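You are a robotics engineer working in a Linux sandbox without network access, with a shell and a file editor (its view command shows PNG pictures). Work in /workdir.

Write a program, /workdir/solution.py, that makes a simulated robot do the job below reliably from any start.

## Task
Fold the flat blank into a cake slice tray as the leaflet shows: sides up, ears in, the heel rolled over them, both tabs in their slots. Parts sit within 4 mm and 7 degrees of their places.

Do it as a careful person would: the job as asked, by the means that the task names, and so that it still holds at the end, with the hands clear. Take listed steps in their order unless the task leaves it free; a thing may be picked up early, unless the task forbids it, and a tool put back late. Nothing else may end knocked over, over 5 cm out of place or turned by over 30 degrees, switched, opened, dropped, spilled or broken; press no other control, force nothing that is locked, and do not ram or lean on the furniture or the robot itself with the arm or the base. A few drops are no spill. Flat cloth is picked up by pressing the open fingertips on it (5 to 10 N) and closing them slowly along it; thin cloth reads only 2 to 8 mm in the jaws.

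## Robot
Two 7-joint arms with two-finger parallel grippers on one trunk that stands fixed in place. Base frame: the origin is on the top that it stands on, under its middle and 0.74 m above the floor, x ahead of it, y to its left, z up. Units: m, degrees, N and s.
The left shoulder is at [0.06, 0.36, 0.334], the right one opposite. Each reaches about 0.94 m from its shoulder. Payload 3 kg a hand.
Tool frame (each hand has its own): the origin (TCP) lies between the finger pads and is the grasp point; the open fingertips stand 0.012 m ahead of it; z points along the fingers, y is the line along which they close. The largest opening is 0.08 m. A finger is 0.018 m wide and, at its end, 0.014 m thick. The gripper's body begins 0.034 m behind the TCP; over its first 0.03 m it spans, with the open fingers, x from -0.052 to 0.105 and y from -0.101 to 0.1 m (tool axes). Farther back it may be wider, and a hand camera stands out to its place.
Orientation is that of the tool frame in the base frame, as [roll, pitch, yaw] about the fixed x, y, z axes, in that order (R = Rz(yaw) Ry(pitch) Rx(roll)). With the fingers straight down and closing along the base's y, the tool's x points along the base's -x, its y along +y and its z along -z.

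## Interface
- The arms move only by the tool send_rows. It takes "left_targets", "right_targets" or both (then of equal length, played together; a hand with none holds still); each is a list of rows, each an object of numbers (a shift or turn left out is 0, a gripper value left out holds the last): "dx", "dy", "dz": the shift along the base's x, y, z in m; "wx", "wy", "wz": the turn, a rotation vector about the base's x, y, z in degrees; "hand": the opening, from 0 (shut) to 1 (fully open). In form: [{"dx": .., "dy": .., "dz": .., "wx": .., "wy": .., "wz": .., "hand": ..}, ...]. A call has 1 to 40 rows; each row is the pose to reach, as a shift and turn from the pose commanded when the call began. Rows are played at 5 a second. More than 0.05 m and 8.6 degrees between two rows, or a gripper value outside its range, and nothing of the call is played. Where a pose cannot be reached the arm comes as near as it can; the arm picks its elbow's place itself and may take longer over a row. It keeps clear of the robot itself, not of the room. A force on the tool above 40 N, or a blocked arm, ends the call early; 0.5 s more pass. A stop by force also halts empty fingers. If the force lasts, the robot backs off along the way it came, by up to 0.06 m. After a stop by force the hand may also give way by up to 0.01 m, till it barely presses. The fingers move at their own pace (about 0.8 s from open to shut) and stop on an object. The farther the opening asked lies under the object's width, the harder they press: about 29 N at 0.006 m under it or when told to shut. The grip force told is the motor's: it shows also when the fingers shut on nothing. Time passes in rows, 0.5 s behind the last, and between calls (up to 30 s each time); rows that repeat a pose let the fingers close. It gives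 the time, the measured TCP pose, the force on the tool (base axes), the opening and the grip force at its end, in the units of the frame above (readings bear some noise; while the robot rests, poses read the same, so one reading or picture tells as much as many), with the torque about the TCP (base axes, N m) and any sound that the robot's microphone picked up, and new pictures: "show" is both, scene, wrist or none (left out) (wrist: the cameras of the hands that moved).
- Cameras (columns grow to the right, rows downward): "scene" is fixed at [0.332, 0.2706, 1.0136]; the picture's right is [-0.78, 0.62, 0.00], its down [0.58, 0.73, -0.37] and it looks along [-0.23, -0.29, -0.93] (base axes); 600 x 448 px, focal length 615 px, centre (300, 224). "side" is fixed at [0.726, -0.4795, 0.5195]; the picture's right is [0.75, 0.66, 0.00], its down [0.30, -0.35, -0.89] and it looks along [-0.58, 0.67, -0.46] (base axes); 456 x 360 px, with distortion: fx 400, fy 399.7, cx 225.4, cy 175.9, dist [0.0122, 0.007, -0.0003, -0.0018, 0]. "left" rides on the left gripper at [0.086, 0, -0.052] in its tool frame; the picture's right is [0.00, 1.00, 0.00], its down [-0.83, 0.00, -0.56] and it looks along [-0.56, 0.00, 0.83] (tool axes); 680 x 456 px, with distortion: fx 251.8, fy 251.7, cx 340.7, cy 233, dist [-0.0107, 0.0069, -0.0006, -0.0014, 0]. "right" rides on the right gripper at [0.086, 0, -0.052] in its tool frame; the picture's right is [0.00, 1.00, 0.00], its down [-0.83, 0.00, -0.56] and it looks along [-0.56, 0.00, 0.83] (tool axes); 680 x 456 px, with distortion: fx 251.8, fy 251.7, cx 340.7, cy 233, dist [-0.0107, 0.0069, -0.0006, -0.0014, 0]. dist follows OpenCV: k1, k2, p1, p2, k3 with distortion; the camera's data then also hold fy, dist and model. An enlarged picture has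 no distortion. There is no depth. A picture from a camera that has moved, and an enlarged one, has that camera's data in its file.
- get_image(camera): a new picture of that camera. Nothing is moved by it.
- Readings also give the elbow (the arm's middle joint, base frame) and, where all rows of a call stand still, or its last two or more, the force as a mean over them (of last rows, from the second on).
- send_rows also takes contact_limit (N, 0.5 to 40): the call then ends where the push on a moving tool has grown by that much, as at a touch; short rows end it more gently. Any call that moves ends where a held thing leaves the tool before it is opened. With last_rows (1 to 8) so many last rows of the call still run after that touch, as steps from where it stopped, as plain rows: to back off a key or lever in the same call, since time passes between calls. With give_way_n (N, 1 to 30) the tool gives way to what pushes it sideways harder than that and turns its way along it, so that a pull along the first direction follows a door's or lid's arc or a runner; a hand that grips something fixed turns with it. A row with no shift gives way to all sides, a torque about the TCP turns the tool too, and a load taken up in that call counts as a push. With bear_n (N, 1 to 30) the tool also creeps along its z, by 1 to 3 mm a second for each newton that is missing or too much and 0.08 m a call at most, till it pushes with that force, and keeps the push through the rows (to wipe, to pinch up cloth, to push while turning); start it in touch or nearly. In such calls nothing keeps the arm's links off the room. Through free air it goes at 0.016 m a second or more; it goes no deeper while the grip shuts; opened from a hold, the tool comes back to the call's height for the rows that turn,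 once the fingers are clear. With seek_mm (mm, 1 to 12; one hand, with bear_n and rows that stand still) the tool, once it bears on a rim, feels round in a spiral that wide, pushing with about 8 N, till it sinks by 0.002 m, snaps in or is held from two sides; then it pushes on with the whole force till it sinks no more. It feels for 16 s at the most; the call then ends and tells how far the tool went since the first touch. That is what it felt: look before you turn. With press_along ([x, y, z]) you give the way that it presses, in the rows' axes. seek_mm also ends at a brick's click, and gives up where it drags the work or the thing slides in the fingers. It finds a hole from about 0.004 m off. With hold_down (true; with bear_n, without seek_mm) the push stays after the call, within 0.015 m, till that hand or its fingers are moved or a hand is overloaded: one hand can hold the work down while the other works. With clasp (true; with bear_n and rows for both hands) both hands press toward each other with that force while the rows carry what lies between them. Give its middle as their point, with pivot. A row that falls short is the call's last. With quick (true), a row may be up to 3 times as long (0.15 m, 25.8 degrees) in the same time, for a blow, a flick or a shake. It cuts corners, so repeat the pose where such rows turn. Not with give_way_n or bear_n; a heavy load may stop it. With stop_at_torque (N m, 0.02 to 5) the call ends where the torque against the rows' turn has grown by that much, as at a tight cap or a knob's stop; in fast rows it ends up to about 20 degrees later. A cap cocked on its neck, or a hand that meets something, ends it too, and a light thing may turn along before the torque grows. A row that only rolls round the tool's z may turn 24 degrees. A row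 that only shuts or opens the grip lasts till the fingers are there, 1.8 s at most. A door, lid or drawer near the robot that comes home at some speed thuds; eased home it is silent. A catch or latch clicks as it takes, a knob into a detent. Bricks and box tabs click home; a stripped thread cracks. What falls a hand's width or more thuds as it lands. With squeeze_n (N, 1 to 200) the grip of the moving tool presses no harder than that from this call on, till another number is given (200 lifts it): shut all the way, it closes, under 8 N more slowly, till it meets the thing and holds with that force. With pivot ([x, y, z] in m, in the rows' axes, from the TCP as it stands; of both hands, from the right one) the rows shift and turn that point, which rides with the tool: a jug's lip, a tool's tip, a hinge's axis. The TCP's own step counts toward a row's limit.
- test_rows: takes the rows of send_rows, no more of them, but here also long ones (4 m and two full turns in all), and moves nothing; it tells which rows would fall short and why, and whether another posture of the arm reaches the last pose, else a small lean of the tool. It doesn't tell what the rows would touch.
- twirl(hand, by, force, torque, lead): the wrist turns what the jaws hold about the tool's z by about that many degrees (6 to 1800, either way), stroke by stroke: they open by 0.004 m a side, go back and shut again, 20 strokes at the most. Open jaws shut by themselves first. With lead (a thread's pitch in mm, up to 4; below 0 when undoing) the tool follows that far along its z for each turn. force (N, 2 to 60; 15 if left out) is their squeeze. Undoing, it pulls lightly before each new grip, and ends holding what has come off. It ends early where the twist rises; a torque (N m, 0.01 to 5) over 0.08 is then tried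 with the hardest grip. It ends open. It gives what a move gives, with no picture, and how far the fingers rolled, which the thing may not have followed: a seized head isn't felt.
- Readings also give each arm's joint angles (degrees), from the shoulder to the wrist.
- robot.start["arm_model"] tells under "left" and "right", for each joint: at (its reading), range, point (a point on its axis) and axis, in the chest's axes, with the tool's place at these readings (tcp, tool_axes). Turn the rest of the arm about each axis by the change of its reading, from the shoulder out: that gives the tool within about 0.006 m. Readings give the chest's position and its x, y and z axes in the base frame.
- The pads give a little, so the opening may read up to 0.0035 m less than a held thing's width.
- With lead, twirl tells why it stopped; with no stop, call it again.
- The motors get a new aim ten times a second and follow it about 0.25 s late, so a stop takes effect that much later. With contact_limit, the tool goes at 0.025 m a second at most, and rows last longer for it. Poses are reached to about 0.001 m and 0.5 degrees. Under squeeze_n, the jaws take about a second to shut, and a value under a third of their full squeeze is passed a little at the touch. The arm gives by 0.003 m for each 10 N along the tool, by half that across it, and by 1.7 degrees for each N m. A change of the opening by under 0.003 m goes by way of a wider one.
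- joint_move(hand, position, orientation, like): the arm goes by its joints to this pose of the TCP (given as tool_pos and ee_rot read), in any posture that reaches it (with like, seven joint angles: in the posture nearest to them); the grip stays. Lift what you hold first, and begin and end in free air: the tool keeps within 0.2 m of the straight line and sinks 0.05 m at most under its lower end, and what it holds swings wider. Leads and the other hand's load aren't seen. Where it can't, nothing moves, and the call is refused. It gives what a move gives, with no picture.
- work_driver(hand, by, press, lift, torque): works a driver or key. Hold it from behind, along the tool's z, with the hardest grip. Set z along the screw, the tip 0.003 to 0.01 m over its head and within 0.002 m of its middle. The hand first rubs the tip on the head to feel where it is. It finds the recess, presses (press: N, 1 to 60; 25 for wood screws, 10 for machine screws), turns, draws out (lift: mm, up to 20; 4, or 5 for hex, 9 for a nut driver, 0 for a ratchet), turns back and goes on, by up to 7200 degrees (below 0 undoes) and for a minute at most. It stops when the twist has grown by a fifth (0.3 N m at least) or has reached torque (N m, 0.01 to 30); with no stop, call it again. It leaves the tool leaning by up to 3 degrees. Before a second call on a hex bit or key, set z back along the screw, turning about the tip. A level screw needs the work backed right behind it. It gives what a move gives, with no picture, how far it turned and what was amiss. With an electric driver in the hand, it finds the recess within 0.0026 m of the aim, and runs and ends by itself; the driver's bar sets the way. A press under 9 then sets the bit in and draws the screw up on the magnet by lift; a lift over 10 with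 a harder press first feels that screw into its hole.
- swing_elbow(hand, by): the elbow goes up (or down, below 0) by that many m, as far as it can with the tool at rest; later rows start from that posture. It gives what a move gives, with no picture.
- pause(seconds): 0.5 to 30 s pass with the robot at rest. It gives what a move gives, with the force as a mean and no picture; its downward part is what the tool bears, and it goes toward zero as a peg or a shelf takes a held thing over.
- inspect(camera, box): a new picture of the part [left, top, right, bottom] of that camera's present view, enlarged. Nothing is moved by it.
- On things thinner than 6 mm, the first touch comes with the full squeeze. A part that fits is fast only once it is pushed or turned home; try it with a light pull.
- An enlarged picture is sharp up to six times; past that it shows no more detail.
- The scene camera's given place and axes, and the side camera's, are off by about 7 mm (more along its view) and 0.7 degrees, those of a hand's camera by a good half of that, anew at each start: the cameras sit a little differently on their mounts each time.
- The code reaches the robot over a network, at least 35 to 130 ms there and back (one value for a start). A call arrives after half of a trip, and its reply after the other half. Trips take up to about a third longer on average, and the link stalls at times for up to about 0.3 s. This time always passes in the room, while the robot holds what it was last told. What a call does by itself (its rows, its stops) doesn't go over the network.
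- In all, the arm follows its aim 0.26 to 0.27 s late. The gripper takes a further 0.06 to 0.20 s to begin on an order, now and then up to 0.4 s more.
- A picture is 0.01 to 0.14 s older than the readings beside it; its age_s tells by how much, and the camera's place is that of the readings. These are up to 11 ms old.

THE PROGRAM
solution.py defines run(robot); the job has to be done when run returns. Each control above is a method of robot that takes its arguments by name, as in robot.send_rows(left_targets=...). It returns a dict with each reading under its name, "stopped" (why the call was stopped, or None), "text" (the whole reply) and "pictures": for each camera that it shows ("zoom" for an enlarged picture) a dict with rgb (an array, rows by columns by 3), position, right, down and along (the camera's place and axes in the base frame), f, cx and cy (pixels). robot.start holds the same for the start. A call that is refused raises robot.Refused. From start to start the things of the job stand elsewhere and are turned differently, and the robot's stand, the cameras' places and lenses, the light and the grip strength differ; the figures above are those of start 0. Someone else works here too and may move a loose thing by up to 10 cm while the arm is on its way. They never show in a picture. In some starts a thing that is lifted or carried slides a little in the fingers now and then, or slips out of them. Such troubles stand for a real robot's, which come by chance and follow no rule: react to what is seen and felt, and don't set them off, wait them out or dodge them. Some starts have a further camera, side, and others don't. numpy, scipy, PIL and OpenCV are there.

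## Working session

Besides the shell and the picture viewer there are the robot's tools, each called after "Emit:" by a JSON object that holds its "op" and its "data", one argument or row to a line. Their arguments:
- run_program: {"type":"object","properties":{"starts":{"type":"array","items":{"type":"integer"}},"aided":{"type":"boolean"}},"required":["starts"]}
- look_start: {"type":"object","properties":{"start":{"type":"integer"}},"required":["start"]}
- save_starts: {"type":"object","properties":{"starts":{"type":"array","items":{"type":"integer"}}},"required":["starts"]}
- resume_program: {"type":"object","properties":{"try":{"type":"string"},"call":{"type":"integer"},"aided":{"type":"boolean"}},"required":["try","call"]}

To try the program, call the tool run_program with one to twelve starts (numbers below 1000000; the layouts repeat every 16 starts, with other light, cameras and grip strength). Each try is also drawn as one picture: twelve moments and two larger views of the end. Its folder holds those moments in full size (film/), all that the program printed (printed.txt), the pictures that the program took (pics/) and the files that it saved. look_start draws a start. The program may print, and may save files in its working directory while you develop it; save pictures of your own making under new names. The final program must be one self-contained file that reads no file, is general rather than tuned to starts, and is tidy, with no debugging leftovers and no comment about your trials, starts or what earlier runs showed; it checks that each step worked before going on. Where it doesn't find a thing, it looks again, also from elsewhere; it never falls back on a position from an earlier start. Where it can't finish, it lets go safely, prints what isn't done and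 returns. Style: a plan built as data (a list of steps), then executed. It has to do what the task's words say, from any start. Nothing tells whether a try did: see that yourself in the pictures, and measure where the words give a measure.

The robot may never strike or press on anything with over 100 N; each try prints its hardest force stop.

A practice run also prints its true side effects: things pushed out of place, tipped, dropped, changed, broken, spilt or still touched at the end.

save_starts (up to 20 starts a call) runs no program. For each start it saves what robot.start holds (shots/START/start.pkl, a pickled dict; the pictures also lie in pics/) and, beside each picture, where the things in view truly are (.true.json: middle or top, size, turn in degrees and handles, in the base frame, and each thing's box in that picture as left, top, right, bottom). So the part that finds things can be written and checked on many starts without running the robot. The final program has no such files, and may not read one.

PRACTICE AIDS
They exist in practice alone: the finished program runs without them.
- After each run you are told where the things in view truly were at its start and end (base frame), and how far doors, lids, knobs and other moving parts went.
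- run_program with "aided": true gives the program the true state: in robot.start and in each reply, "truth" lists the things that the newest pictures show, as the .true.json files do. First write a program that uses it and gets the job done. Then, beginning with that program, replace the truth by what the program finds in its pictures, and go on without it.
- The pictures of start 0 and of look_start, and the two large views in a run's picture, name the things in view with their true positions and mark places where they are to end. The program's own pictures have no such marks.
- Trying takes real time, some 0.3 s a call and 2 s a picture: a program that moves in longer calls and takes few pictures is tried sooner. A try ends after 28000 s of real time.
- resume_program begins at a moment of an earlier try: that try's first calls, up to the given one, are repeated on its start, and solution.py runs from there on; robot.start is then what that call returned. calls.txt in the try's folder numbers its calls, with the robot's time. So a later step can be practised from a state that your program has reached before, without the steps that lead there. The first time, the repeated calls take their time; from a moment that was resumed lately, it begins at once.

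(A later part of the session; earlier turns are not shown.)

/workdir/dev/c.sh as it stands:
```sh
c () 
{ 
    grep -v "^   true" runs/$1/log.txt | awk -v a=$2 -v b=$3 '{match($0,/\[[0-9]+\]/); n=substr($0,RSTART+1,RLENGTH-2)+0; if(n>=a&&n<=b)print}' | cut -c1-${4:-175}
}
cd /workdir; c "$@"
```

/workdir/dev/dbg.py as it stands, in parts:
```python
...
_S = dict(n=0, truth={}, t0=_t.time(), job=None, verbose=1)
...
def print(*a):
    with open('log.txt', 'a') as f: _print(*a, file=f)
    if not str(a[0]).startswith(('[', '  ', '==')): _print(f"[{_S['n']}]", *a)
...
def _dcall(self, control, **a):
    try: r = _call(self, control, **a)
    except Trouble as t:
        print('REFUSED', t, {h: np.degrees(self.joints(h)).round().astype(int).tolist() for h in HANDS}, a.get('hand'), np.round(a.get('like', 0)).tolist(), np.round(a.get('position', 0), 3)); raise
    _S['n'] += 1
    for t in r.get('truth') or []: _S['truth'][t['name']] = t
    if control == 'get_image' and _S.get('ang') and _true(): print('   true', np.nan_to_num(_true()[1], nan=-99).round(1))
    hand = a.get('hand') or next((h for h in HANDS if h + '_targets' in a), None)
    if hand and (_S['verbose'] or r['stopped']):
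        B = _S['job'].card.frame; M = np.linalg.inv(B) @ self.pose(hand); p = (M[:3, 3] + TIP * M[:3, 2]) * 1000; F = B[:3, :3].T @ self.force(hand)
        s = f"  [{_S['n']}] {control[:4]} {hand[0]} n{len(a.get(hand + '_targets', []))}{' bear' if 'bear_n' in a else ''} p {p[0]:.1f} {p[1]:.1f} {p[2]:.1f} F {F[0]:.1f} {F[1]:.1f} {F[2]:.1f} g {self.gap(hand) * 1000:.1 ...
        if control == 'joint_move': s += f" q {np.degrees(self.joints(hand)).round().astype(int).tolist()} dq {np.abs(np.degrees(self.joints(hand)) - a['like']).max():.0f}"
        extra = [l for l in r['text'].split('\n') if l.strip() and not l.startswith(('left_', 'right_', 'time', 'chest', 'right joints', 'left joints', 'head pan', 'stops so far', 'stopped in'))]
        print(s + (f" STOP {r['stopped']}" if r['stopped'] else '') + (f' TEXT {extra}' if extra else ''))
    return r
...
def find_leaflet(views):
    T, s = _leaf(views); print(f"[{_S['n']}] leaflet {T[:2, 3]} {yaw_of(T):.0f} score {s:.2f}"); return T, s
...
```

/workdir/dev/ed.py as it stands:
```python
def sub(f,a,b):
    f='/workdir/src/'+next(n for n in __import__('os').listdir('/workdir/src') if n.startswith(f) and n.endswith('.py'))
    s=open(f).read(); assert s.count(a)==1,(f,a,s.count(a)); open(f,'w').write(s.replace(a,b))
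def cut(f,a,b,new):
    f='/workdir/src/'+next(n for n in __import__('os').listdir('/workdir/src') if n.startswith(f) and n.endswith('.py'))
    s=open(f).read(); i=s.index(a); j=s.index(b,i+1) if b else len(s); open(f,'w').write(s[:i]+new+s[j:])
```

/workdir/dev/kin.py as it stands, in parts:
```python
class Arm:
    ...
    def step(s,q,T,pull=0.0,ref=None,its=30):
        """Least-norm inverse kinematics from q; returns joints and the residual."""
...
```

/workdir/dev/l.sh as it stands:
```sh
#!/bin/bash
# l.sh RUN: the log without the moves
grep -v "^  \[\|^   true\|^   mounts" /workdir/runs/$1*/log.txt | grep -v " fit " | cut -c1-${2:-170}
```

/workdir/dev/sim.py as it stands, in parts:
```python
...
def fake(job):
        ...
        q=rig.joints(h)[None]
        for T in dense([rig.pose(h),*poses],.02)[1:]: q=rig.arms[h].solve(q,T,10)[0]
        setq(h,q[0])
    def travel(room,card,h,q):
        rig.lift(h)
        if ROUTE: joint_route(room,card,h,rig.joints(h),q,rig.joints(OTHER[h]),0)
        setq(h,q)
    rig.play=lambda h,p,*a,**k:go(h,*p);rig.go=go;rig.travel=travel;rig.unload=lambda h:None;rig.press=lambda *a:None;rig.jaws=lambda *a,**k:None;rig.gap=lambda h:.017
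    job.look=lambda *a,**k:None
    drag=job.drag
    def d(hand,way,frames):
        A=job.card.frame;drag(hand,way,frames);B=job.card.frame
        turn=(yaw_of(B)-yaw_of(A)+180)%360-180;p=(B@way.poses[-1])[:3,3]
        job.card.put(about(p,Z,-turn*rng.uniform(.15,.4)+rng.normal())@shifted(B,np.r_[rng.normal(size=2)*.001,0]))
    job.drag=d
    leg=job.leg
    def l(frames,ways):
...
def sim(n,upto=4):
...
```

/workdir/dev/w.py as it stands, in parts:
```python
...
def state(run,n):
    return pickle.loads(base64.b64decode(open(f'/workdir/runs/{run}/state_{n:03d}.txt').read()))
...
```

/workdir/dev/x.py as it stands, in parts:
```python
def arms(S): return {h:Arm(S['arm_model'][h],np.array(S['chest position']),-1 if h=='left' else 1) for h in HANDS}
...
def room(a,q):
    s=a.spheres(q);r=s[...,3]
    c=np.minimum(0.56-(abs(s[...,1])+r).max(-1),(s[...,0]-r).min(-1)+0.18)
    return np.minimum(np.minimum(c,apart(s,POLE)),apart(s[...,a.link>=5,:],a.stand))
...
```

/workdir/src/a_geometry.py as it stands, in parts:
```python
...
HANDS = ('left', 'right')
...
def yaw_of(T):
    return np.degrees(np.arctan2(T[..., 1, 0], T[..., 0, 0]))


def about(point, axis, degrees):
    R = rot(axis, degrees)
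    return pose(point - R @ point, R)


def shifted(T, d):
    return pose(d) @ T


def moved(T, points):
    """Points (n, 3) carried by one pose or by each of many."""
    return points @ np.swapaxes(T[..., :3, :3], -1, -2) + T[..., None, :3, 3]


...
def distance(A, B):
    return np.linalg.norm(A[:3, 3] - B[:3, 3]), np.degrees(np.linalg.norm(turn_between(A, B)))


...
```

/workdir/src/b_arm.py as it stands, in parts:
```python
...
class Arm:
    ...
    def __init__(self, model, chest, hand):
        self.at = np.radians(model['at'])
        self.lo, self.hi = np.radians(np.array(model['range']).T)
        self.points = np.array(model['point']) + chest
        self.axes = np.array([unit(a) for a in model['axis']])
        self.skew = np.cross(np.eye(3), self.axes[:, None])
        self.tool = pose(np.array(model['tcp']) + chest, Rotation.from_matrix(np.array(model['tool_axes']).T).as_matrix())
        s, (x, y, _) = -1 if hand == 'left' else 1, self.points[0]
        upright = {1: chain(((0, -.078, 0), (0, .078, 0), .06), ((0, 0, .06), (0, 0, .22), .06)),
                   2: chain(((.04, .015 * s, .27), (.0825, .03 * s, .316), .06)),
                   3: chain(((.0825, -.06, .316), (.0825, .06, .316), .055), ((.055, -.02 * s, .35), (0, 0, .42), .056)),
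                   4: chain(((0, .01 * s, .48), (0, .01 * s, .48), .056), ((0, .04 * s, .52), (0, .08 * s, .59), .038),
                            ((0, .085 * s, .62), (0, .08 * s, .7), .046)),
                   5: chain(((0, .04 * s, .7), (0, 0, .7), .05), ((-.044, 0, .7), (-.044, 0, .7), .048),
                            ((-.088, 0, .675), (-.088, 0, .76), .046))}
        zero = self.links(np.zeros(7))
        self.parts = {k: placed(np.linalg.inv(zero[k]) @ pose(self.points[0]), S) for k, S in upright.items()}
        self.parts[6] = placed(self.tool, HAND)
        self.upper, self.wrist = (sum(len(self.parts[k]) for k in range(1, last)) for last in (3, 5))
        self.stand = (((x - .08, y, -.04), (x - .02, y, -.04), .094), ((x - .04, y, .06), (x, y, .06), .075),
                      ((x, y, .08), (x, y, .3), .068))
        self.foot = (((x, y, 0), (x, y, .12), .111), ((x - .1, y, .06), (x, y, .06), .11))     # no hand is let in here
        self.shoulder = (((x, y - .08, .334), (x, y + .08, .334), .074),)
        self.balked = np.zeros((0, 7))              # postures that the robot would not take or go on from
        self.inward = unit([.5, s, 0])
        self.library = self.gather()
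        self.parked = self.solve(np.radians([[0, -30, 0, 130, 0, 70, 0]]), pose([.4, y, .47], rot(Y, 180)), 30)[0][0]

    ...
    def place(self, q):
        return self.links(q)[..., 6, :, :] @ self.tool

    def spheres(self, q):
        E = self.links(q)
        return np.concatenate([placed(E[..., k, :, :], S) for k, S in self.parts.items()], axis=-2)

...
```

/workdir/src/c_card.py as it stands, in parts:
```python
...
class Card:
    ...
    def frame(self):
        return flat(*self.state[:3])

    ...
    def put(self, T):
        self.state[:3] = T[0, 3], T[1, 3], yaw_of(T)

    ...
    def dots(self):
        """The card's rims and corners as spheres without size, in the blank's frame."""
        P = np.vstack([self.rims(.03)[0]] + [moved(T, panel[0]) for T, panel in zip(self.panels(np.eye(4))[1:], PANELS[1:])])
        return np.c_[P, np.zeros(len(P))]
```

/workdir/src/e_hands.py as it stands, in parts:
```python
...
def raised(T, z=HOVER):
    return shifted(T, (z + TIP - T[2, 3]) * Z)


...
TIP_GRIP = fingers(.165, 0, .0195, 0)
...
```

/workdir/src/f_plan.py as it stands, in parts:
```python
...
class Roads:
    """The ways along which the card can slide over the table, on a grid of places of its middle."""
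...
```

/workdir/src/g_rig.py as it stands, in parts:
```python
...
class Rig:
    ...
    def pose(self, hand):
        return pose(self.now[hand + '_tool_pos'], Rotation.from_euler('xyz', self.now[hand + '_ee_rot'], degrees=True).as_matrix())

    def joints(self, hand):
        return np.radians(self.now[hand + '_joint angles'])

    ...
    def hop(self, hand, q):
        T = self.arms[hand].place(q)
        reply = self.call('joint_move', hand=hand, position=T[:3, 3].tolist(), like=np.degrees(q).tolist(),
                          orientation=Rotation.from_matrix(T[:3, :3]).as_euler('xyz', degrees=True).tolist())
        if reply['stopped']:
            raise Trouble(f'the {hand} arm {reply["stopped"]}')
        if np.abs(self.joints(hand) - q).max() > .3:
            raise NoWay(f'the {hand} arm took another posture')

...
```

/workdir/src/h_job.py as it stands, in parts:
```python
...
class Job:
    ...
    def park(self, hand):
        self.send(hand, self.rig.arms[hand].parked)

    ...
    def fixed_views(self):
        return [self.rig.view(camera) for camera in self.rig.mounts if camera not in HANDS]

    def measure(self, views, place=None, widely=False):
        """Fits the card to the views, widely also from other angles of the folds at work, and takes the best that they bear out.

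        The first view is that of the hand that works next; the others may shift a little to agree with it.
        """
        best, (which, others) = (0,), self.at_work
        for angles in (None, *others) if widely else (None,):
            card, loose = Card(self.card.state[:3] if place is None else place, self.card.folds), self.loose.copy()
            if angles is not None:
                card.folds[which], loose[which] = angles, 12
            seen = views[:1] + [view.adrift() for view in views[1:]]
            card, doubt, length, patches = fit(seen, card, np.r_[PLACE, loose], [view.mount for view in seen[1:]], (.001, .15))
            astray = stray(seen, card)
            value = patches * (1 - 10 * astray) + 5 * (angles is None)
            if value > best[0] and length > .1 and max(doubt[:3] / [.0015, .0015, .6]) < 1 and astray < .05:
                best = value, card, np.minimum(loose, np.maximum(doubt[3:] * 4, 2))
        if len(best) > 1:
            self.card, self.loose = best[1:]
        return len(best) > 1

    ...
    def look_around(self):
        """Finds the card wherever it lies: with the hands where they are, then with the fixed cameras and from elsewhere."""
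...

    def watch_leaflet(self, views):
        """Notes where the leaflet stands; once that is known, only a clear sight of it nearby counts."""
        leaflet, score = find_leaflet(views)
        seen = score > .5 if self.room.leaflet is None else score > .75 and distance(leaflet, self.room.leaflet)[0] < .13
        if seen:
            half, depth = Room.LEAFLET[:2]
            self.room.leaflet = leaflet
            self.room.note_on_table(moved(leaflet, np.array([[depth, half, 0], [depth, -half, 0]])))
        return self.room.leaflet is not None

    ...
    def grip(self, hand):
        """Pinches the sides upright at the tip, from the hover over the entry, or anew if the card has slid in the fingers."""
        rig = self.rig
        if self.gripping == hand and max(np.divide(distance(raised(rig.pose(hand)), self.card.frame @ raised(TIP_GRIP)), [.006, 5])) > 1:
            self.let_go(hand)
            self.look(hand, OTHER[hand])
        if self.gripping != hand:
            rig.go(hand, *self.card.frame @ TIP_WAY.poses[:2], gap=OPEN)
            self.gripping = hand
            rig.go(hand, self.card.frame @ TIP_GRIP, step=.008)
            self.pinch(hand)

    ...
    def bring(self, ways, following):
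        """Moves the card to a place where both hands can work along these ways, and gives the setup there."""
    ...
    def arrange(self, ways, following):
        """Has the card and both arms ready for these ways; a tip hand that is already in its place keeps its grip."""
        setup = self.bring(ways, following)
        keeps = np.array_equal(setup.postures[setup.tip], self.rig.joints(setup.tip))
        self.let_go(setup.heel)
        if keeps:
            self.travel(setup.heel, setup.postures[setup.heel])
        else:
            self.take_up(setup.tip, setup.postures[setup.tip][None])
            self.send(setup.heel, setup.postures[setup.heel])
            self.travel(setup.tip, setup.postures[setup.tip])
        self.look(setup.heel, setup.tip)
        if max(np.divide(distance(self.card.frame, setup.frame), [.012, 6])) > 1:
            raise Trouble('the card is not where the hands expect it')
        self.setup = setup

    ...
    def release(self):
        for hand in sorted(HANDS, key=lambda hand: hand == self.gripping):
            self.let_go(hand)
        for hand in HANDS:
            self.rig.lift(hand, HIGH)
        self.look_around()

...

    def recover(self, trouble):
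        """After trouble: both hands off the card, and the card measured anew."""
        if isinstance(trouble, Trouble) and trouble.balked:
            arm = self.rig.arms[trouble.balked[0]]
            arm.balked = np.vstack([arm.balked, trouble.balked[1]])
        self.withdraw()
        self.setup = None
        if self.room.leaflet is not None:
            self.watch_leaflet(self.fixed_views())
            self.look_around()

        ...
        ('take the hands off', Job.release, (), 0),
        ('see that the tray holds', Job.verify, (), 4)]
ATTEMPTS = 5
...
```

```bash
cd /workdir; dev/l.sh 070_start2 190 | sed -n '8,70p'; dev/c.sh 070_start2 305 317 200;  dev/c.sh 070_start14 382 393 200 | awk '!/ fit /||s[$1]++<1'; cat dev/v.py
```

```text
[26] leaflet [ 0.28  -0.115] 5 score 0.91
== [26] fold the left side up t 82
[26] setup L of 1: None t 82
[26] setup L of 30133: ease 11 merit -6 [ 0.054 -0.155] 30 tip left 90 way 1 [[-20, 27, 82, 157, -57, 32, -55], [85, 11, 20, 164, 147, -6, 17]] t 131
[26] setup L of 1: None t 132
[26] leg left way 15/20 steps 6/6 to [ 0.054 -0.155] 30 q [29, 33, 55, 135, -46, 45, -165]
[40] setup L of 1: ease 1 merit -24 [ 0.044 -0.151] 25 tip left 90 way 1 [[-7, 8, 74, 159, -23, 20, -84], [87, 12, 21, 164, 147, -7, 26]] t 182
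[40] leg left way 18/20 steps 2/2 to [ 0.054 -0.155] 30 q [29, 35, 47, 130, -66, 31, -99]
[52] setup L of 1: ease 11 merit -4 [ 0.052 -0.151] 29 tip left 90 way 1 [[-21, 27, 82, 157, -57, 32, -57], [84, 12, 21, 164, 147, -7, 19]] t 202
== [93] fold the right side up t 347
[93] setup R of 1: None t 347
[93] setup R of 30133: ease 20 merit 12 [0.25  0.288] -110 tip right 90 way 1 [[58, 19, 24, 135, -16, 29, 8], [33, 15, -26, 159, -143, -10, -49]] t 371
[93] setup R of 1: None t 371
[93] leg right way 9/12 steps 8/16 to [ 0.07  -0.137] -5 q [72, 14, 9, 155, 149, -20, -24]
[108] setup R of 1: None t 420
[108] leg right way 9/12 steps 7/16 to [ 0.114 -0.145] -30 q [58, 12, 18, 159, 152, -20, -6]
[117] setup R of 1: None t 435
[117] leg left way 1/12 steps 9/16 to [ 0.167 -0.083] -65 q [28, 40, 57, 133, -42, 37, -86]
[135] setup R of 1: None t 482
[135] leg left way 9/12 steps 16/16 to [0.2  0.17] -90 q [91, 27, -10, 126, 32, 24, -82]
[150] setup R of 1: None t 526
[150] leg right way 9/12 steps 8/10 to [0.25  0.248] -110 q [92, 16, -13, 143, 25, 29, -145]
[165] setup R of 1: ease 4 merit -10 [0.25  0.248] -108 tip right 90 way 1 [[55, 13, 26, 144, -14, 25, 4], [45, 16, -28, 156, -142, -12, -38]] t 562
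[165] leg right way 5/12 steps 4/4 to [0.25  0.288] -110 q [50, 49, 25, 91, -12, 45, -85]
[182] setup R of 1: ease 20 merit 12 [0.25  0.285] -109 tip right 90 way 1 [[58, 18, 25, 136, -16, 28, 7], [34, 15, -26, 159, -143, -10, -47]] t 587
== [231] turn the left ear in t 722
[231] setup ears of 1: None t 722
[231] setup ears of 30133: ease 8 merit -3 [0.175 0.07 ] -80 tip right -90 way 1 [[96, 14, -46, 148, -156, -24, 109], [114, 12, -55, 152, -155, -23, -135]] t 739
[231] setup ears of 1: None t 739
[231] leg right way 0/9 steps 6/16 to [0.21  0.228] -110 q [47, 14, 26, 142, -14, 25, 14]
[240] setup ears of 1: None t 799
[241] setup ears of 1: None t 800
[241] leg right way 5/9 steps 4/12 to [0.198 0.179] -105 q [51, 44, 28, 99, -40, 49, -58]
[257] setup ears of 1: None t 829
[257] leg right way 6/9 steps 5/9 to [0.177 0.14 ] -85 q [35, 44, 40, 111, -28, 38, -74]
[266] setup ears of 1: None t 845
[266] leg right way 2/9 steps 6/6 to [0.175 0.07 ] -80 q [25, 42, 49, 124, -61, 30, 28]
[282] setup ears of 1: ease 9 merit -5 [0.174 0.07 ] -81 tip right 90 way 0 [[103, 15, -53, 149, -151, -25, 105], [113, 12, -56, 153, -155, -23, 44]] t 876
REFUSED joint_move was refused: it found no way there; nothing moved {'left': [65, 2, 1, 152, -56, 38, 30], 'right': [104, 15, -54, 149, -150, -25, 104]} left [83.0, 1.0, -23.0, 151.0, -82.0
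turn the left ear in: the ear does not stay in
[323] leaflet [ 0.28 -0.11] 4 score 0.68
== [325] turn the left ear in t 991
[325] setup ears of 1: ease 6 merit -5 [0.173 0.074] -81 tip right 90 way 0 [[98, 14, -46, 148, -156, -25, 111], [114, 11, -56, 153, -156, -22, 45]] t 991
[325] setup ears of 30133: ease 8 merit -0 [0.175 0.07 ] -80 tip right 90 way 0 [[96, 14, -46, 148, -156, -24, 109], [114, 12, -55, 152, -155, -23, 45]] t 1007
[325] setup ears of 1: ease 6 merit -5 [0.173 0.074] -81 tip right 90 way 0 [[98, 14, -46, 148, -156, -25, 111], [114, 11, -56, 153, -156, -22, 45]] t 1007
[325] leg right way 0/9 steps 2/2 to [0.175 0.07 ] -80 q [98, 14, -46, 148, -156, -25, 111]
[329] setup ears of 1: ease 5 merit -8 [0.173 0.069] -80 tip right 90 way 0 [[88, 27, -38, 147, -122, -20, 76], [114, 12, -56, 153, -155, -23, 46]] t 1024
== [346] turn the right ear in t 1068
== [354] raise the heel wall t 1095
[354] setup heel of 1: None t 1095
[354] setup heel of 30133: ease 3 merit -15 [0.174 0.205] 30 tip left -90 way 1 [[49, 16, -45, 145, -154, -26, 11], [22, 28, 63, 130, -38, 43, -8]] t 1115
[375] scout [0.5, 0.6]
[375] setup heel of 30133: ease 9 merit -4 [ 0.23  -0.232] -70 tip right 90 way 0 [[50, 16, -76, 156, -140, -25, 7], [81, 14, -6, 130, 2, 36, -87]] t 1228
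[375] setup heel of 1: None t 1228
[375] leg right way 5/9 steps 15/16 to [ 0.19  -0.172] -70 q [46, 24, 27, 134, -47, 28, -72]
[379] setup heel of 1: None t 1241
[379] leg right way 5/9 steps 16/16 to [ 0.19  -0.152] -70 q [45, 25, 27, 132, -45, 29, -69]
[388] setup heel of 1: None t 1275
[388] leg left way 7/9 steps 8/8 to [ 0.23  -0.232] -70 q [51, 18, 23, 143, 8, 21, 78]
[404] setup heel of 1: None t 1302
[404] leg left way 7/9 steps 2/2 to [ 0.23  -0.232] -70 q [57, 26, 17, 128, 6, 27, 84]
[414] setup heel of 1: ease 10 merit -2 [ 0.228 -0.231] -70 tip right 90 way 0 [[49, 15, -74, 156, -143, -24, 11], [48, 15, 26, 130, -11, 37, -78]] t 1315
== [458] roll the heel over the ears t 1417
  [305] send r n1 p 164.6 0.8 17.8 F 1.9 0.3 10.8 g 18.1/9
  [306] send r n1 p 164.8 0.8 15.6 F 2.2 -0.9 11.5 g 17.4/9
  [307] send r n1 p 164.5 1.1 14.1 F -0.1 -0.9 11.8 g 17.4/9
  [308] send r n1 p 164.3 1.0 14.0 F 3.0 3.2 20.0 g 17.4/10
[310] fit 0.1756 0.0736 -80.5 moved [0.359 2.033] 0.3 folds [91 90 0 0 0 0 0] agree 0.56 65 stray 0.00 doubt 0.1 0.3 0.1 | err -0.1 1.1 0.5 true [92 90 0 1 0 0 0]
  [311] send l n6 p -66.5 82.3 42.5 F -0.2 -0.4 0.3 g 80.0/0
  [312] send l n39 p -71.7 36.5 40.7 F -0.3 -0.5 -0.1 g 80.0/0
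  [313] send l n2 p -72.4 37.7 89.8 F 0.1 -0.7 0.0 g 80.0/0
  [314] send l n2 p -59.8 -1.7 89.9 F 0.7 0.3 -0.9 g 80.0/0
[316] fit 0.1743 0.0736 -80.1 moved [-0.195 -1.325] 0.4 folds [91 90 90 0 0 0 0] agree 0.53 62 stray 0.00 doubt 0.2 0.3 0.1 | err -0.3 0.4 0.9 true [ 92 90 128 1 0 0 0]
[316] fit 0.1742 0.0735 -80.1 moved [-0.14 -1.373] 0.4 folds [91 90 17 0 0 0 0] agree 0.58 69 stray 0.00 doubt 0.2 0.3 0.1 | err -0.3 0.3 0.9 true [ 92 90 128 1 0 0 0]
[316] fit 0.1743 0.0735 -80.1 moved [-0.081 -1.295] 0.4 folds [91 90 31 0 0 0 0] agree 0.52 62 stray 0.00 doubt 0.2 0.3 0.2 | err -0.2 0.4 0.9 true [ 92 90 128 1 0 0 0]
[316] fit 0.1743 0.0736 -80.1 moved [-0.195 -1.325] 0.4 folds [91 90 60 0 0 0 0] agree 0.53 62 stray 0.00 doubt 0.2 0.3 0.1 | err -0.3 0.4 0.9 true [ 92 90 128 1 0 0 0]
[316] fit 0.1743 0.0736 -80.1 moved [-0.195 -1.325] 0.4 folds [91 90 90 0 0 0 0] agree 0.53 62 stray 0.00 doubt 0.2 0.3 0.1 | err -0.3 0.4 0.9 true [ 92 90 128 1 0 0 0]
  [317] send r n1 p 164.5 -2.5 14.6 F 0.2 0.8 0.6 g 17.1/9
  [382] send l n1 p 2.8 0.2 62.1 F -1.5 0.2 7.6 g 0.0/22
== [382] take the hands off t 1143
  [383] send l n1 p 2.7 0.3 62.2 F -1.8 -0.5 3.2 g 0.0/23
  [384] send l n1 p 3.7 0.0 63.1 F 0.9 -1.4 -1.1 g 0.0/23
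  [385] send l n4 p 3.4 0.3 140.1 F 0.2 0.5 0.5 g 0.0/23
  [386] send r n1 p 164.9 0.3 16.4 F -0.7 0.2 -0.6 g 19.0/1
  [387] send r n5 p 164.8 0.2 16.3 F 0.6 -0.2 0.5 g 80.2/0
  [388] send r n1 p 164.8 0.1 19.8 F 0.0 -0.5 -0.1 g 80.2/0
  [389] send r n2 p 200.2 -0.3 19.7 F 0.4 -0.5 0.5 g 80.2/0
  [390] send r n3 p 199.4 -0.0 90.8 F 0.8 -0.8 -0.1 g 80.2/0
  [391] send r n1 p 199.8 -0.4 109.9 F 0.7 -0.5 -0.3 g 80.2/0
[393] fit 0.2430 -0.1189 -70.3 moved [0.82 0.835] -0.1 folds [ 90 86 108 108 88 90 90] agree 1.15 105 stray 0.00 doubt 0.5 0.5 0.1 | err 2.3 -0.3 -0.3 true [ 89 86 107 107 90 87 92]
== [393] see that the tray holds t 1157
exec(open('/workdir/dev/study.py').read());exec(open('/workdir/src/c_card.py').read());exec(open('/workdir/src/d_vision.py').read())
import glob
def load(f):
    f=f.replace('.png','');p=json.load(open(f+'.json'));p['rgb']=cv2.imread(f+'.png')[:,:,::-1].copy();return p
def draw(view,card,k=1):
    im=cv2.resize(view.rgb[:,:,::-1].astype(np.uint8),None,fx=k,fy=k,interpolation=cv2.INTER_CUBIC)
    panel,P,n=view.silhouette(card)
    if len(P):
        px=view.project(moved(card.panels()[panel],P[:,None])[:,0]);off=view.edges(px,n,4)
        for p,o in zip(px,off): cv2.circle(im,tuple(np.int32((p+.5)*k*16-8)),20,(0,255,255) if abs(o)<1.5 else (0,0,255),-1,cv2.LINE_AA,4)
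    return im
def sheet(ims,cols,W=640,name='a'):
    H=int(W*.7);o=[]
    for im in ims:
        k=min(W/im.shape[1],H/im.shape[0]);im=cv2.resize(im,None,fx=k,fy=k,interpolation=cv2.INTER_AREA);c=np.zeros((H,W,3),np.uint8);c[:im.shape[0],:im.shape[1]]=im[:H,:W];o.append(c)
    while len(o)%cols:o.append(o[0]*0)
    cv2.imwrite(f'/workdir/view/{name}.png',np.vstack([np.hstack(o[i:i+cols]) for i in range(0,len(o),cols)]))
import pickle,base64
def state(run,n=None):
    fs=sorted(glob.glob(f'/workdir/runs/{run}*/state_*.txt'))
    f=fs[-1] if n is None else [x for x in fs if int(x[-7:-4])==n][0]
    return pickle.loads(base64.b64decode(open(f).read()))
def pic(run,name,mounts):
    f=glob.glob(f'/workdir/runs/{run}*/pics/{name}*.png')[0];return View(load(f),mounts[f.split('_')[-1][:-4]])
def strayim(v,c):
    im=draw(v,c);depth=cv2.distanceTransform(v.cover(c)[2::4,2::4].copy(),cv2.DIST_L2,3);band=(depth>3.5)&(depth<7)
    im[band&(v.green>.85)]=(255,0,255);return im
exec(open('/workdir/dev/pn.py').read())
```

```bash
cd /workdir; cat > /tmp/e7.py <<'EOF'
exec(open('/workdir/dev/ed.py').read())
sub('b', """(((x - .08, y, -.04), (x - .02, y, -.04), .094), ((x - .04, y, .06), (x, y, .06), .075),
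                      ((x, y, .08), (x, y, .3), .068))""", """(((x - .08, y, -.04), (x - .02, y, -.04), .094), ((x - .04, y, .06), (x, y, .06), .1),
                      ((x, y, .08), (x, y, .3), .068))""")
sub('c', '''as spheres without size, in the blank's frame."""''', '''as small spheres, in the blank's frame; what stands up is given more room."""''')
sub('c', "return np.c_[P, np.zeros(len(P))]", "return np.c_[P, np.minimum(P[:, 2], .04) / 5]")
sub('h', "+ 5 * (angles is None)", "+ 10 * (angles is None)")
sub('h', """        if self.gripping == hand and max(np.divide(distance(raised(rig.pose(hand)), self.card.frame @ raised(TIP_GRIP)), [.006, 5])) > 1:
""", """        off = np.linalg.inv(self.card.frame @ TIP_GRIP) @ rig.pose(hand)
        if self.gripping == hand and np.any(np.abs([*off[:2, 3], yaw_of(off)]) > [.0045, .006, 5]):
""")
sub('g', """        T = self.arms[hand].place(q)
        reply""", """        arm = self.arms[hand]
        T = arm.place(q)
        reply""")
sub('g', "        if np.abs(self.joints(hand) - q).max() > .3:\n", "        if np.abs(self.joints(hand) - q).max() > .6 or np.abs(arm.spheres(self.joints(hand)) - arm.spheres(q)).max() > .045:\n")
cut('h', "    def watch_leaflet(self, views):", "        if seen:", '''    def watch_leaflet(self, views, least=0):
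        """Notes where the leaflet stands; once that is known, only a clear sight of it counts, nearby but at least so far off."""
        leaflet, score = find_leaflet(views)
        seen = score > .5 if self.room.leaflet is None else score > .75 and least <= distance(leaflet, self.room.leaflet)[0] < .13
''')
sub('h', "            self.watch_leaflet(self.fixed_views())\n            self.look_around()", "            self.look_around()")
sub('h', "        setup = self.bring(ways, following)\n", "        self.watch_leaflet(self.fixed_views(), .02)\n        setup = self.bring(ways, following)\n")
sub('h', "    def recover(self, trouble):", "    def retire(self):\n        for hand in HANDS:\n            self.park(hand)\n\n    def recover(self, trouble):")
sub('h', "        ('see that the tray holds', Job.verify, (), 4)]", "        ('see that the tray holds', Job.verify, (), 4),\n        ('put the arms away', Job.retire, (), 0)]")
s=open('/workdir/dev/dbg.py').read()
s=s.replace("    for t in r.get('truth') or []: _S['truth'][t['name']] = t\n","""    for t in r.get('truth') or []:
        o = _S['truth'].get(t['name'])
        if o and t['name'] == 'leaflet' and (o['centre'] != t['centre'] or o['yaw'] != t['yaw']): print(f"[{_S['n']}] LEAFLET MOVED", o['centre'], t['centre'], t['yaw'])
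        _S['truth'][t['name']] = t
""")
open('/workdir/dev/dbg.py','w').write(s)
s=open('/workdir/dev/sim.py').read()
s=s.replace("    job.look=lambda","    job.watch_leaflet=job.fixed_views=lambda *a:None\n    job.look=lambda")
open('/workdir/dev/sim.py','w').write(s)
EOF
python3 /tmp/e7.py; cat > dev/kick.py <<'EOF'

_kicked = set()
def _kick(i, step):
    def f(job, *a):
        if i in (1, 2, 4) and i not in _kicked:
            _kicked.add(i); r = np.random.default_rng(i + int(abs(job.card.state[0]) * 1e4))
            t = r.uniform(0, 6.28); d = r.uniform(.05, .1) * np.array([np.cos(t), np.sin(t), 0]); m = moved(job.card.frame, Roads.MIDDLE[None])[0]
            d[0] = abs(d[0]) * np.sign(.2 - m[0])
            job.card.put(shifted(about(m, Z, r.uniform(-20, 20)) @ job.card.frame, d)); print(f"[{_S['n']}] KICK", d)
        return step(job, *a)
    return f
PLAN = [(n, _kick(i, s), a, b) for i, (n, s, a, b) in enumerate(PLAN)]
EOF
(SEED=1 timeout 570 python3 dev/sim.py 14 5 > /tmp/o1 2>&1 &  SEED=3 timeout 570 python3 dev/sim.py 2 1 > /tmp/o2 2>&1; wait); cat /tmp/o1 /tmp/o2
```

```text
14 L ease 11 merit 3 [  0.235  -0.265 120.389] left -90 | l8:14/16 l0:9/12 l18:8/8 l18:2/2 l18:2/2 t 33
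14 R ease 19 merit 10 [  0.21   -0.166 110.519] left -90 | r10:11/11 l1:2/2 t 15
14 ears ease 8 merit -5 [ 0.175 -0.07  80.001] left 90 | l2:9/9 r0:3/3 t 18
14 heel ease 11 merit -2 [  0.25   -0.132 -69.998] right 90 | r2:9/16 l6:7/16 l6:8/16 l2:11/14 l2:5/5 l0:2/2 t 27
5 L ease 20 merit 12 [   0.298    0.225 -133.476] right 90 | l8:16/16 r10:16/16 r10:9/9 r10:3/3 t 69
5 R ease 20 merit 15 [   0.298    0.225 -133.476] right 90 |  t 0
5 ears ease 15 merit 2 [ 0.281  0.097 49.993] left 90 | r2:9/16 r2:10/16 r6:5/16 r2:9/16 r2:9/16 r2:10/10 r0:4/4 t 33
5 heel ease 14 merit 5 [ 0.281  0.097 49.993] left 90 |  t 35
2 L ease 12 merit -4 [ 0.057 -0.15  27.55 ] left 90 | l15:7/7 l18:3/3 t 26
2 R ease 20 merit 11 [  0.277   0.322 -99.668] right 90 | r9:7/16 r9:6/16 l6:4/16 l1:9/16 l9:16/16 r9:15/15 t 20
2 ears ease 8 merit -5 [  0.175   0.07  -80.001] right -90 | r6:16/16 r2:6/6 l0:2/2 t 17
2 heel ease 6 merit -13 [  0.223  -0.277 -64.35 ] right 90 | SCOUT r5:15/16 l6:9/9 t 30
1 L ease 20 merit 12 [  0.277  -0.267 114.688] left -90 | l9:14/14 t 39
1 R ease 17 merit 12 [  0.277  -0.267 114.688] left -90 |  t 0
1 ears ease 8 merit -1 [  0.254  -0.131 -67.105] right -90 | l0:7/16 l2:10/16 l2:9/16 l2:9/16 l2:10/11 l2:5/5 t 29
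1 heel ease 9 merit -0 [  0.254  -0.131 -67.105] right -90 |  t 31
```

```bash
cd /workdir; ls; ls dev src; wc -l src/*.py; cat dev/build.sh; cat dev/kick.py; cat dev/dbg.py
```

```text
__pycache__
dev
log.txt
pics
runs
shots
solution.py
src
start0
view
dev:
arm.py
base.py
build.sh
c.sh
creep.py
dbg.py
dry.py
e1.py
e10.py
e11.py
e12.py
e13.py
e14.py
e15.py
e16.py
e17.py
e2.py
e20.py
e21.py
e22.py
e23.py
e3.py
e4.py
e5.py
e6.py
e7.py
e8.py
e9.py
ed.py
errs.py
geo.py
keep
kick.py
kin.py
l.sh
lib.py
m.py
mk.sh
model12.py
once.py
ov.py
p.sh
pa.py
pn.py
probe.py
rect.py
res.sh
sim.py
sol_062.py
st1.py
st2.py
st3.py
st4.py
st5.py
st6.py
st7.py
st8.py
st9.py
study.py
top.py
twice.py
v.py
w.py
x.py
x1.py
x2.py
xp.sh

src:
a_geometry.py
b_arm.py
c_card.py
d_vision.py
e_hands.py
f_plan.py
g_rig.py
h_job.py
  102 src/a_geometry.py
  190 src/b_arm.py
   88 src/c_card.py
  185 src/d_vision.py
  103 src/e_hands.py
  214 src/f_plan.py
  155 src/g_rig.py
  586 src/h_job.py
 1623 total
#!/bin/bash
cd /workdir; cat src/[a-h]_*.py "$@" > solution.py; python3 -m py_compile solution.py

_kicked = set()
def _kick(i, step):
    def f(job, *a):
        if i in (1, 2, 4) and i not in _kicked:
            _kicked.add(i); r = np.random.default_rng(i + int(abs(job.card.state[0]) * 1e4))
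            t = r.uniform(0, 6.28); d = r.uniform(.05, .1) * np.array([np.cos(t), np.sin(t), 0]); m = moved(job.card.frame, Roads.MIDDLE[None])[0]
            d[0] = abs(d[0]) * np.sign(.2 - m[0])
            job.card.put(shifted(about(m, Z, r.uniform(-20, 20)) @ job.card.frame, d)); print(f"[{_S['n']}] KICK", d)
        return step(job, *a)
    return f
PLAN = [(n, _kick(i, s), a, b) for i, (n, s, a, b) in enumerate(PLAN)]


# ---- dev
import time as _t
np.set_printoptions(precision=3, suppress=True, linewidth=200)
_S = dict(n=0, truth={}, t0=_t.time(), job=None, verbose=1)
_print = print
def print(*a):
    with open('log.txt', 'a') as f: _print(*a, file=f)
    if not str(a[0]).startswith(('[', '  ', '==')): _print(f"[{_S['n']}]", *a)
_call = Rig.call
def _short(n): return ''.join(w[0] for w in n[17:].split()).upper()
def _dcall(self, control, **a):
    try: r = _call(self, control, **a)
    except Trouble as t:
        print('REFUSED', t, {h: np.degrees(self.joints(h)).round().astype(int).tolist() for h in HANDS}, a.get('hand'), np.round(a.get('like', 0)).tolist(), np.round(a.get('position', 0), 3)); raise
    _S['n'] += 1
    for t in r.get('truth') or []:
        o = _S['truth'].get(t['name'])
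        if o and t['name'] == 'leaflet' and (o['centre'] != t['centre'] or o['yaw'] != t['yaw']): print(f"[{_S['n']}] LEAFLET MOVED", o['centre'], t['centre'], t['yaw'])
        _S['truth'][t['name']] = t
    if control == 'get_image' and _S.get('ang') and _true(): print('   true', np.nan_to_num(_true()[1], nan=-99).round(1))
    hand = a.get('hand') or next((h for h in HANDS if h + '_targets' in a), None)
    if hand and (_S['verbose'] or r['stopped']):
        B = _S['job'].card.frame; M = np.linalg.inv(B) @ self.pose(hand); p = (M[:3, 3] + TIP * M[:3, 2]) * 1000; F = B[:3, :3].T @ self.force(hand)
        s = f"  [{_S['n']}] {control[:4]} {hand[0]} n{len(a.get(hand + '_targets', []))}{' bear' if 'bear_n' in a else ''} p {p[0]:.1f} {p[1]:.1f} {p[2]:.1f} F {F[0]:.1f} {F[1]:.1f} {F[2]:.1f} g {self.gap(hand) * 1000:.1f}/{self.now[hand + '_grip_force']:.0f}"
        if control == 'joint_move': s += f" q {np.degrees(self.joints(hand)).round().astype(int).tolist()} dq {np.abs(np.degrees(self.joints(hand)) - a['like']).max():.0f}"
        extra = [l for l in r['text'].split('\n') if l.strip() and not l.startswith(('left_', 'right_', 'time', 'chest', 'right joints', 'left joints', 'head pan', 'stops so far', 'stopped in'))]
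        print(s + (f" STOP {r['stopped']}" if r['stopped'] else '') + (f' TEXT {extra}' if extra else ''))
    return r
Rig.call = _dcall
def _true():
    T = _S['truth']; t = T.get('cake slice blank')
    if not t: return None
    B = flat(*t['centre'][:2], t['yaw'] + 90) @ pose([-.0875, 0, 0])
    return B, np.array([T.get('cake slice blank ' + f, {}).get('now', np.nan) for f in FOLDS]), t['tilt']
_fit = fit
def fit(views, card, doubt, *a, **k):
    c, left, ag, cells = _fit(views, card, doubt, *a, **k); tr = _true()
    s = f"[{_S['n']}] fit {c.state[0]:.4f} {c.state[1]:.4f} {c.state[2]:.1f} moved {(np.linalg.inv(card.frame) @ c.frame)[:2, 3] * 1000} {c.state[2] - card.state[2]:.1f} folds {c.folds.round().astype(int)} agree {ag:.2f} {cells} stray {stray(views, c):.2f} doubt {left[0] * 1000:.1f} {left[1] * 1000:.1f} {left[2]:.1f}"
    if tr:
        E = np.linalg.inv(tr[0] @ pose([.0875, 0, 0])) @ c.frame @ pose([.0875, 0, 0]); s += f" | err {E[0, 3] * 1000:.1f} {E[1, 3] * 1000:.1f} {yaw_of(E):.1f} true {np.nan_to_num(tr[1], nan=-99).round().astype(int)}" + (f' tilt {tr[2]}' if tr[2] else '')
    print(s.replace('  ', ' ').replace('  ', ' '))
    if len(a) > 2: print('   mounts', {n: (m * [1000, 1000, 1000, 1, 1, 1]).round(2).tolist() for n, m in _S['job'].rig.mounts.items()})
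    return c, left, ag, cells
_WAYS = {'L': SIDE_WAYS[1], 'R': SIDE_WAYS[-1], 'ears': EARS_WAYS, 'heel': HEEL_WAYS}
def _wn(ways): return next(k for k, w in _WAYS.items() if w is ways)
_best = best_setup
def best_setup(room, card, ways, following, frames, *a):
    s = _best(room, card, ways, following, frames, *a)
    print(f"[{_S['n']}] setup {_wn(ways)} of {len(frames)}:", s and f"ease {s.ease * 1000:.0f} merit {s.merit * 1000:.0f} {s.frame[:2, 3]} {yaw_of(s.frame):.0f} tip {s.tip} {s.facing} way {ways[1].index(s.way)} " + str([np.degrees(q).round().astype(int).tolist() for q in s.postures.values()]), f"t {_t.time() - _S['t0']:.0f}")
    return s
_leaf = find_leaflet
def find_leaflet(views):
    T, s = _leaf(views); print(f"[{_S['n']}] leaflet {T[:2, 3]} {yaw_of(T):.0f} score {s:.2f}"); return T, s
_fc = find_card
def find_card(views, card, *a):
    p, s = _fc(views, card, *a); print(f"[{_S['n']}] find_card {p} score {s:.2f}"); return p, s
_leg = Job.leg
def _dleg(self, frames, ways):
    r = _leg(self, frames, ways)
    if not r: print("  no leg"); return r
    print(f"[{_S['n']}] leg {r[0]} way {ways.index(r[1])}/{len(ways)} steps {len(r[3])}/{len(frames)} to {r[3][-1][:2, 3]} {yaw_of(r[3][-1]):.0f} q {np.degrees(r[2][0]).round().astype(int).tolist()}"); return r
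Job.leg = _dleg
_sc = Job.scout
def _dsc(self):
    r = _sc(self); print(f"[{_S['n']}] scout {self.room.sides}"); return r
Job.scout = _dsc
_init = Job.__init__
def _dinit(self, robot):
    _S['job'] = self; _init(self, robot)
Job.__init__ = _dinit
_rec = Job.recover
def _drec(self, t):
    try: return _rec(self, t)
    except Trouble: raise
    except Exception:
        import traceback; print('CRASH', traceback.format_exc()); raise
Job.recover = _drec

import pickle as _p, base64 as _b
def _wrap(i, name, step):
    def f(job, *a):
        print(f"== [{_S['n']}] {name} t {_t.time() - _S['t0']:.0f}"); _S['ang'] = i >= 7
        su = job.setup and dict(vars(job.setup), ways=_wn(job.setup.ways), way=job.setup.ways[1].index(job.setup.way))
        st = dict(at=i, n=_S['n'], state=job.card.state, loose=job.loose, gripping=job.gripping, setup=su, leaflet=job.room.leaflet, table=job.room.table,
                  mounts=job.rig.mounts, clicks=job.rig.clicks, at_work=job.at_work, now={k: v for k, v in job.rig.now.items() if k not in ('pictures', 'truth', 'text')})
        open(f"state_{_S['n']:03d}.txt", 'w').write(_b.b64encode(_p.dumps(st)).decode())
        try: return step(job, *a)
        except Trouble: raise
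        except Exception:
            import traceback; print('CRASH', traceback.format_exc()); raise
    return f
PLAN = [(n, _wrap(i, n, s), a, b) for i, (n, s, a, b) in enumerate(PLAN)]
def _resume(robot, code):
    st = _p.loads(_b.b64decode(code))
    class R:
        start = dict(st['now'], pictures=dict.fromkeys(st['mounts']))
        def __getattr__(self, k): return getattr(robot, k)
    job = Job(R()); job.card.state[:] = st['state']; job.loose = st['loose']; job.gripping = st['gripping']; job.room.leaflet = st['leaflet']; job.room.table = st['table']; job.rig.mounts = st['mounts']; job.rig.clicks = st['clicks']; job.at_work = st.get('at_work', job.at_work)
    if st['setup']:
        job.setup = Setup.__new__(Setup); w = _WAYS[st['setup']['ways']]; vars(job.setup).update(st['setup'], ways=w, way=w[1][st['setup']['way']])
    _S['n'] = st['n']; return job, st['at']
def where(job, tag='', cam=None):
    job.rig.view(cam or 'scene'); B, f, tilt = _true(); E = np.linalg.inv(job.card.frame) @ B
    print(f'where {tag}: heel', (E[:2, 3] * 1000).round(1), 'tip', ((E @ [.175, 0, 0, 1])[:2] * 1000 - [175, 0]).round(1), f'yaw {yaw_of(E):.0f}', np.nan_to_num(f, nan=-99).round(), 'tilt', tilt)
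```

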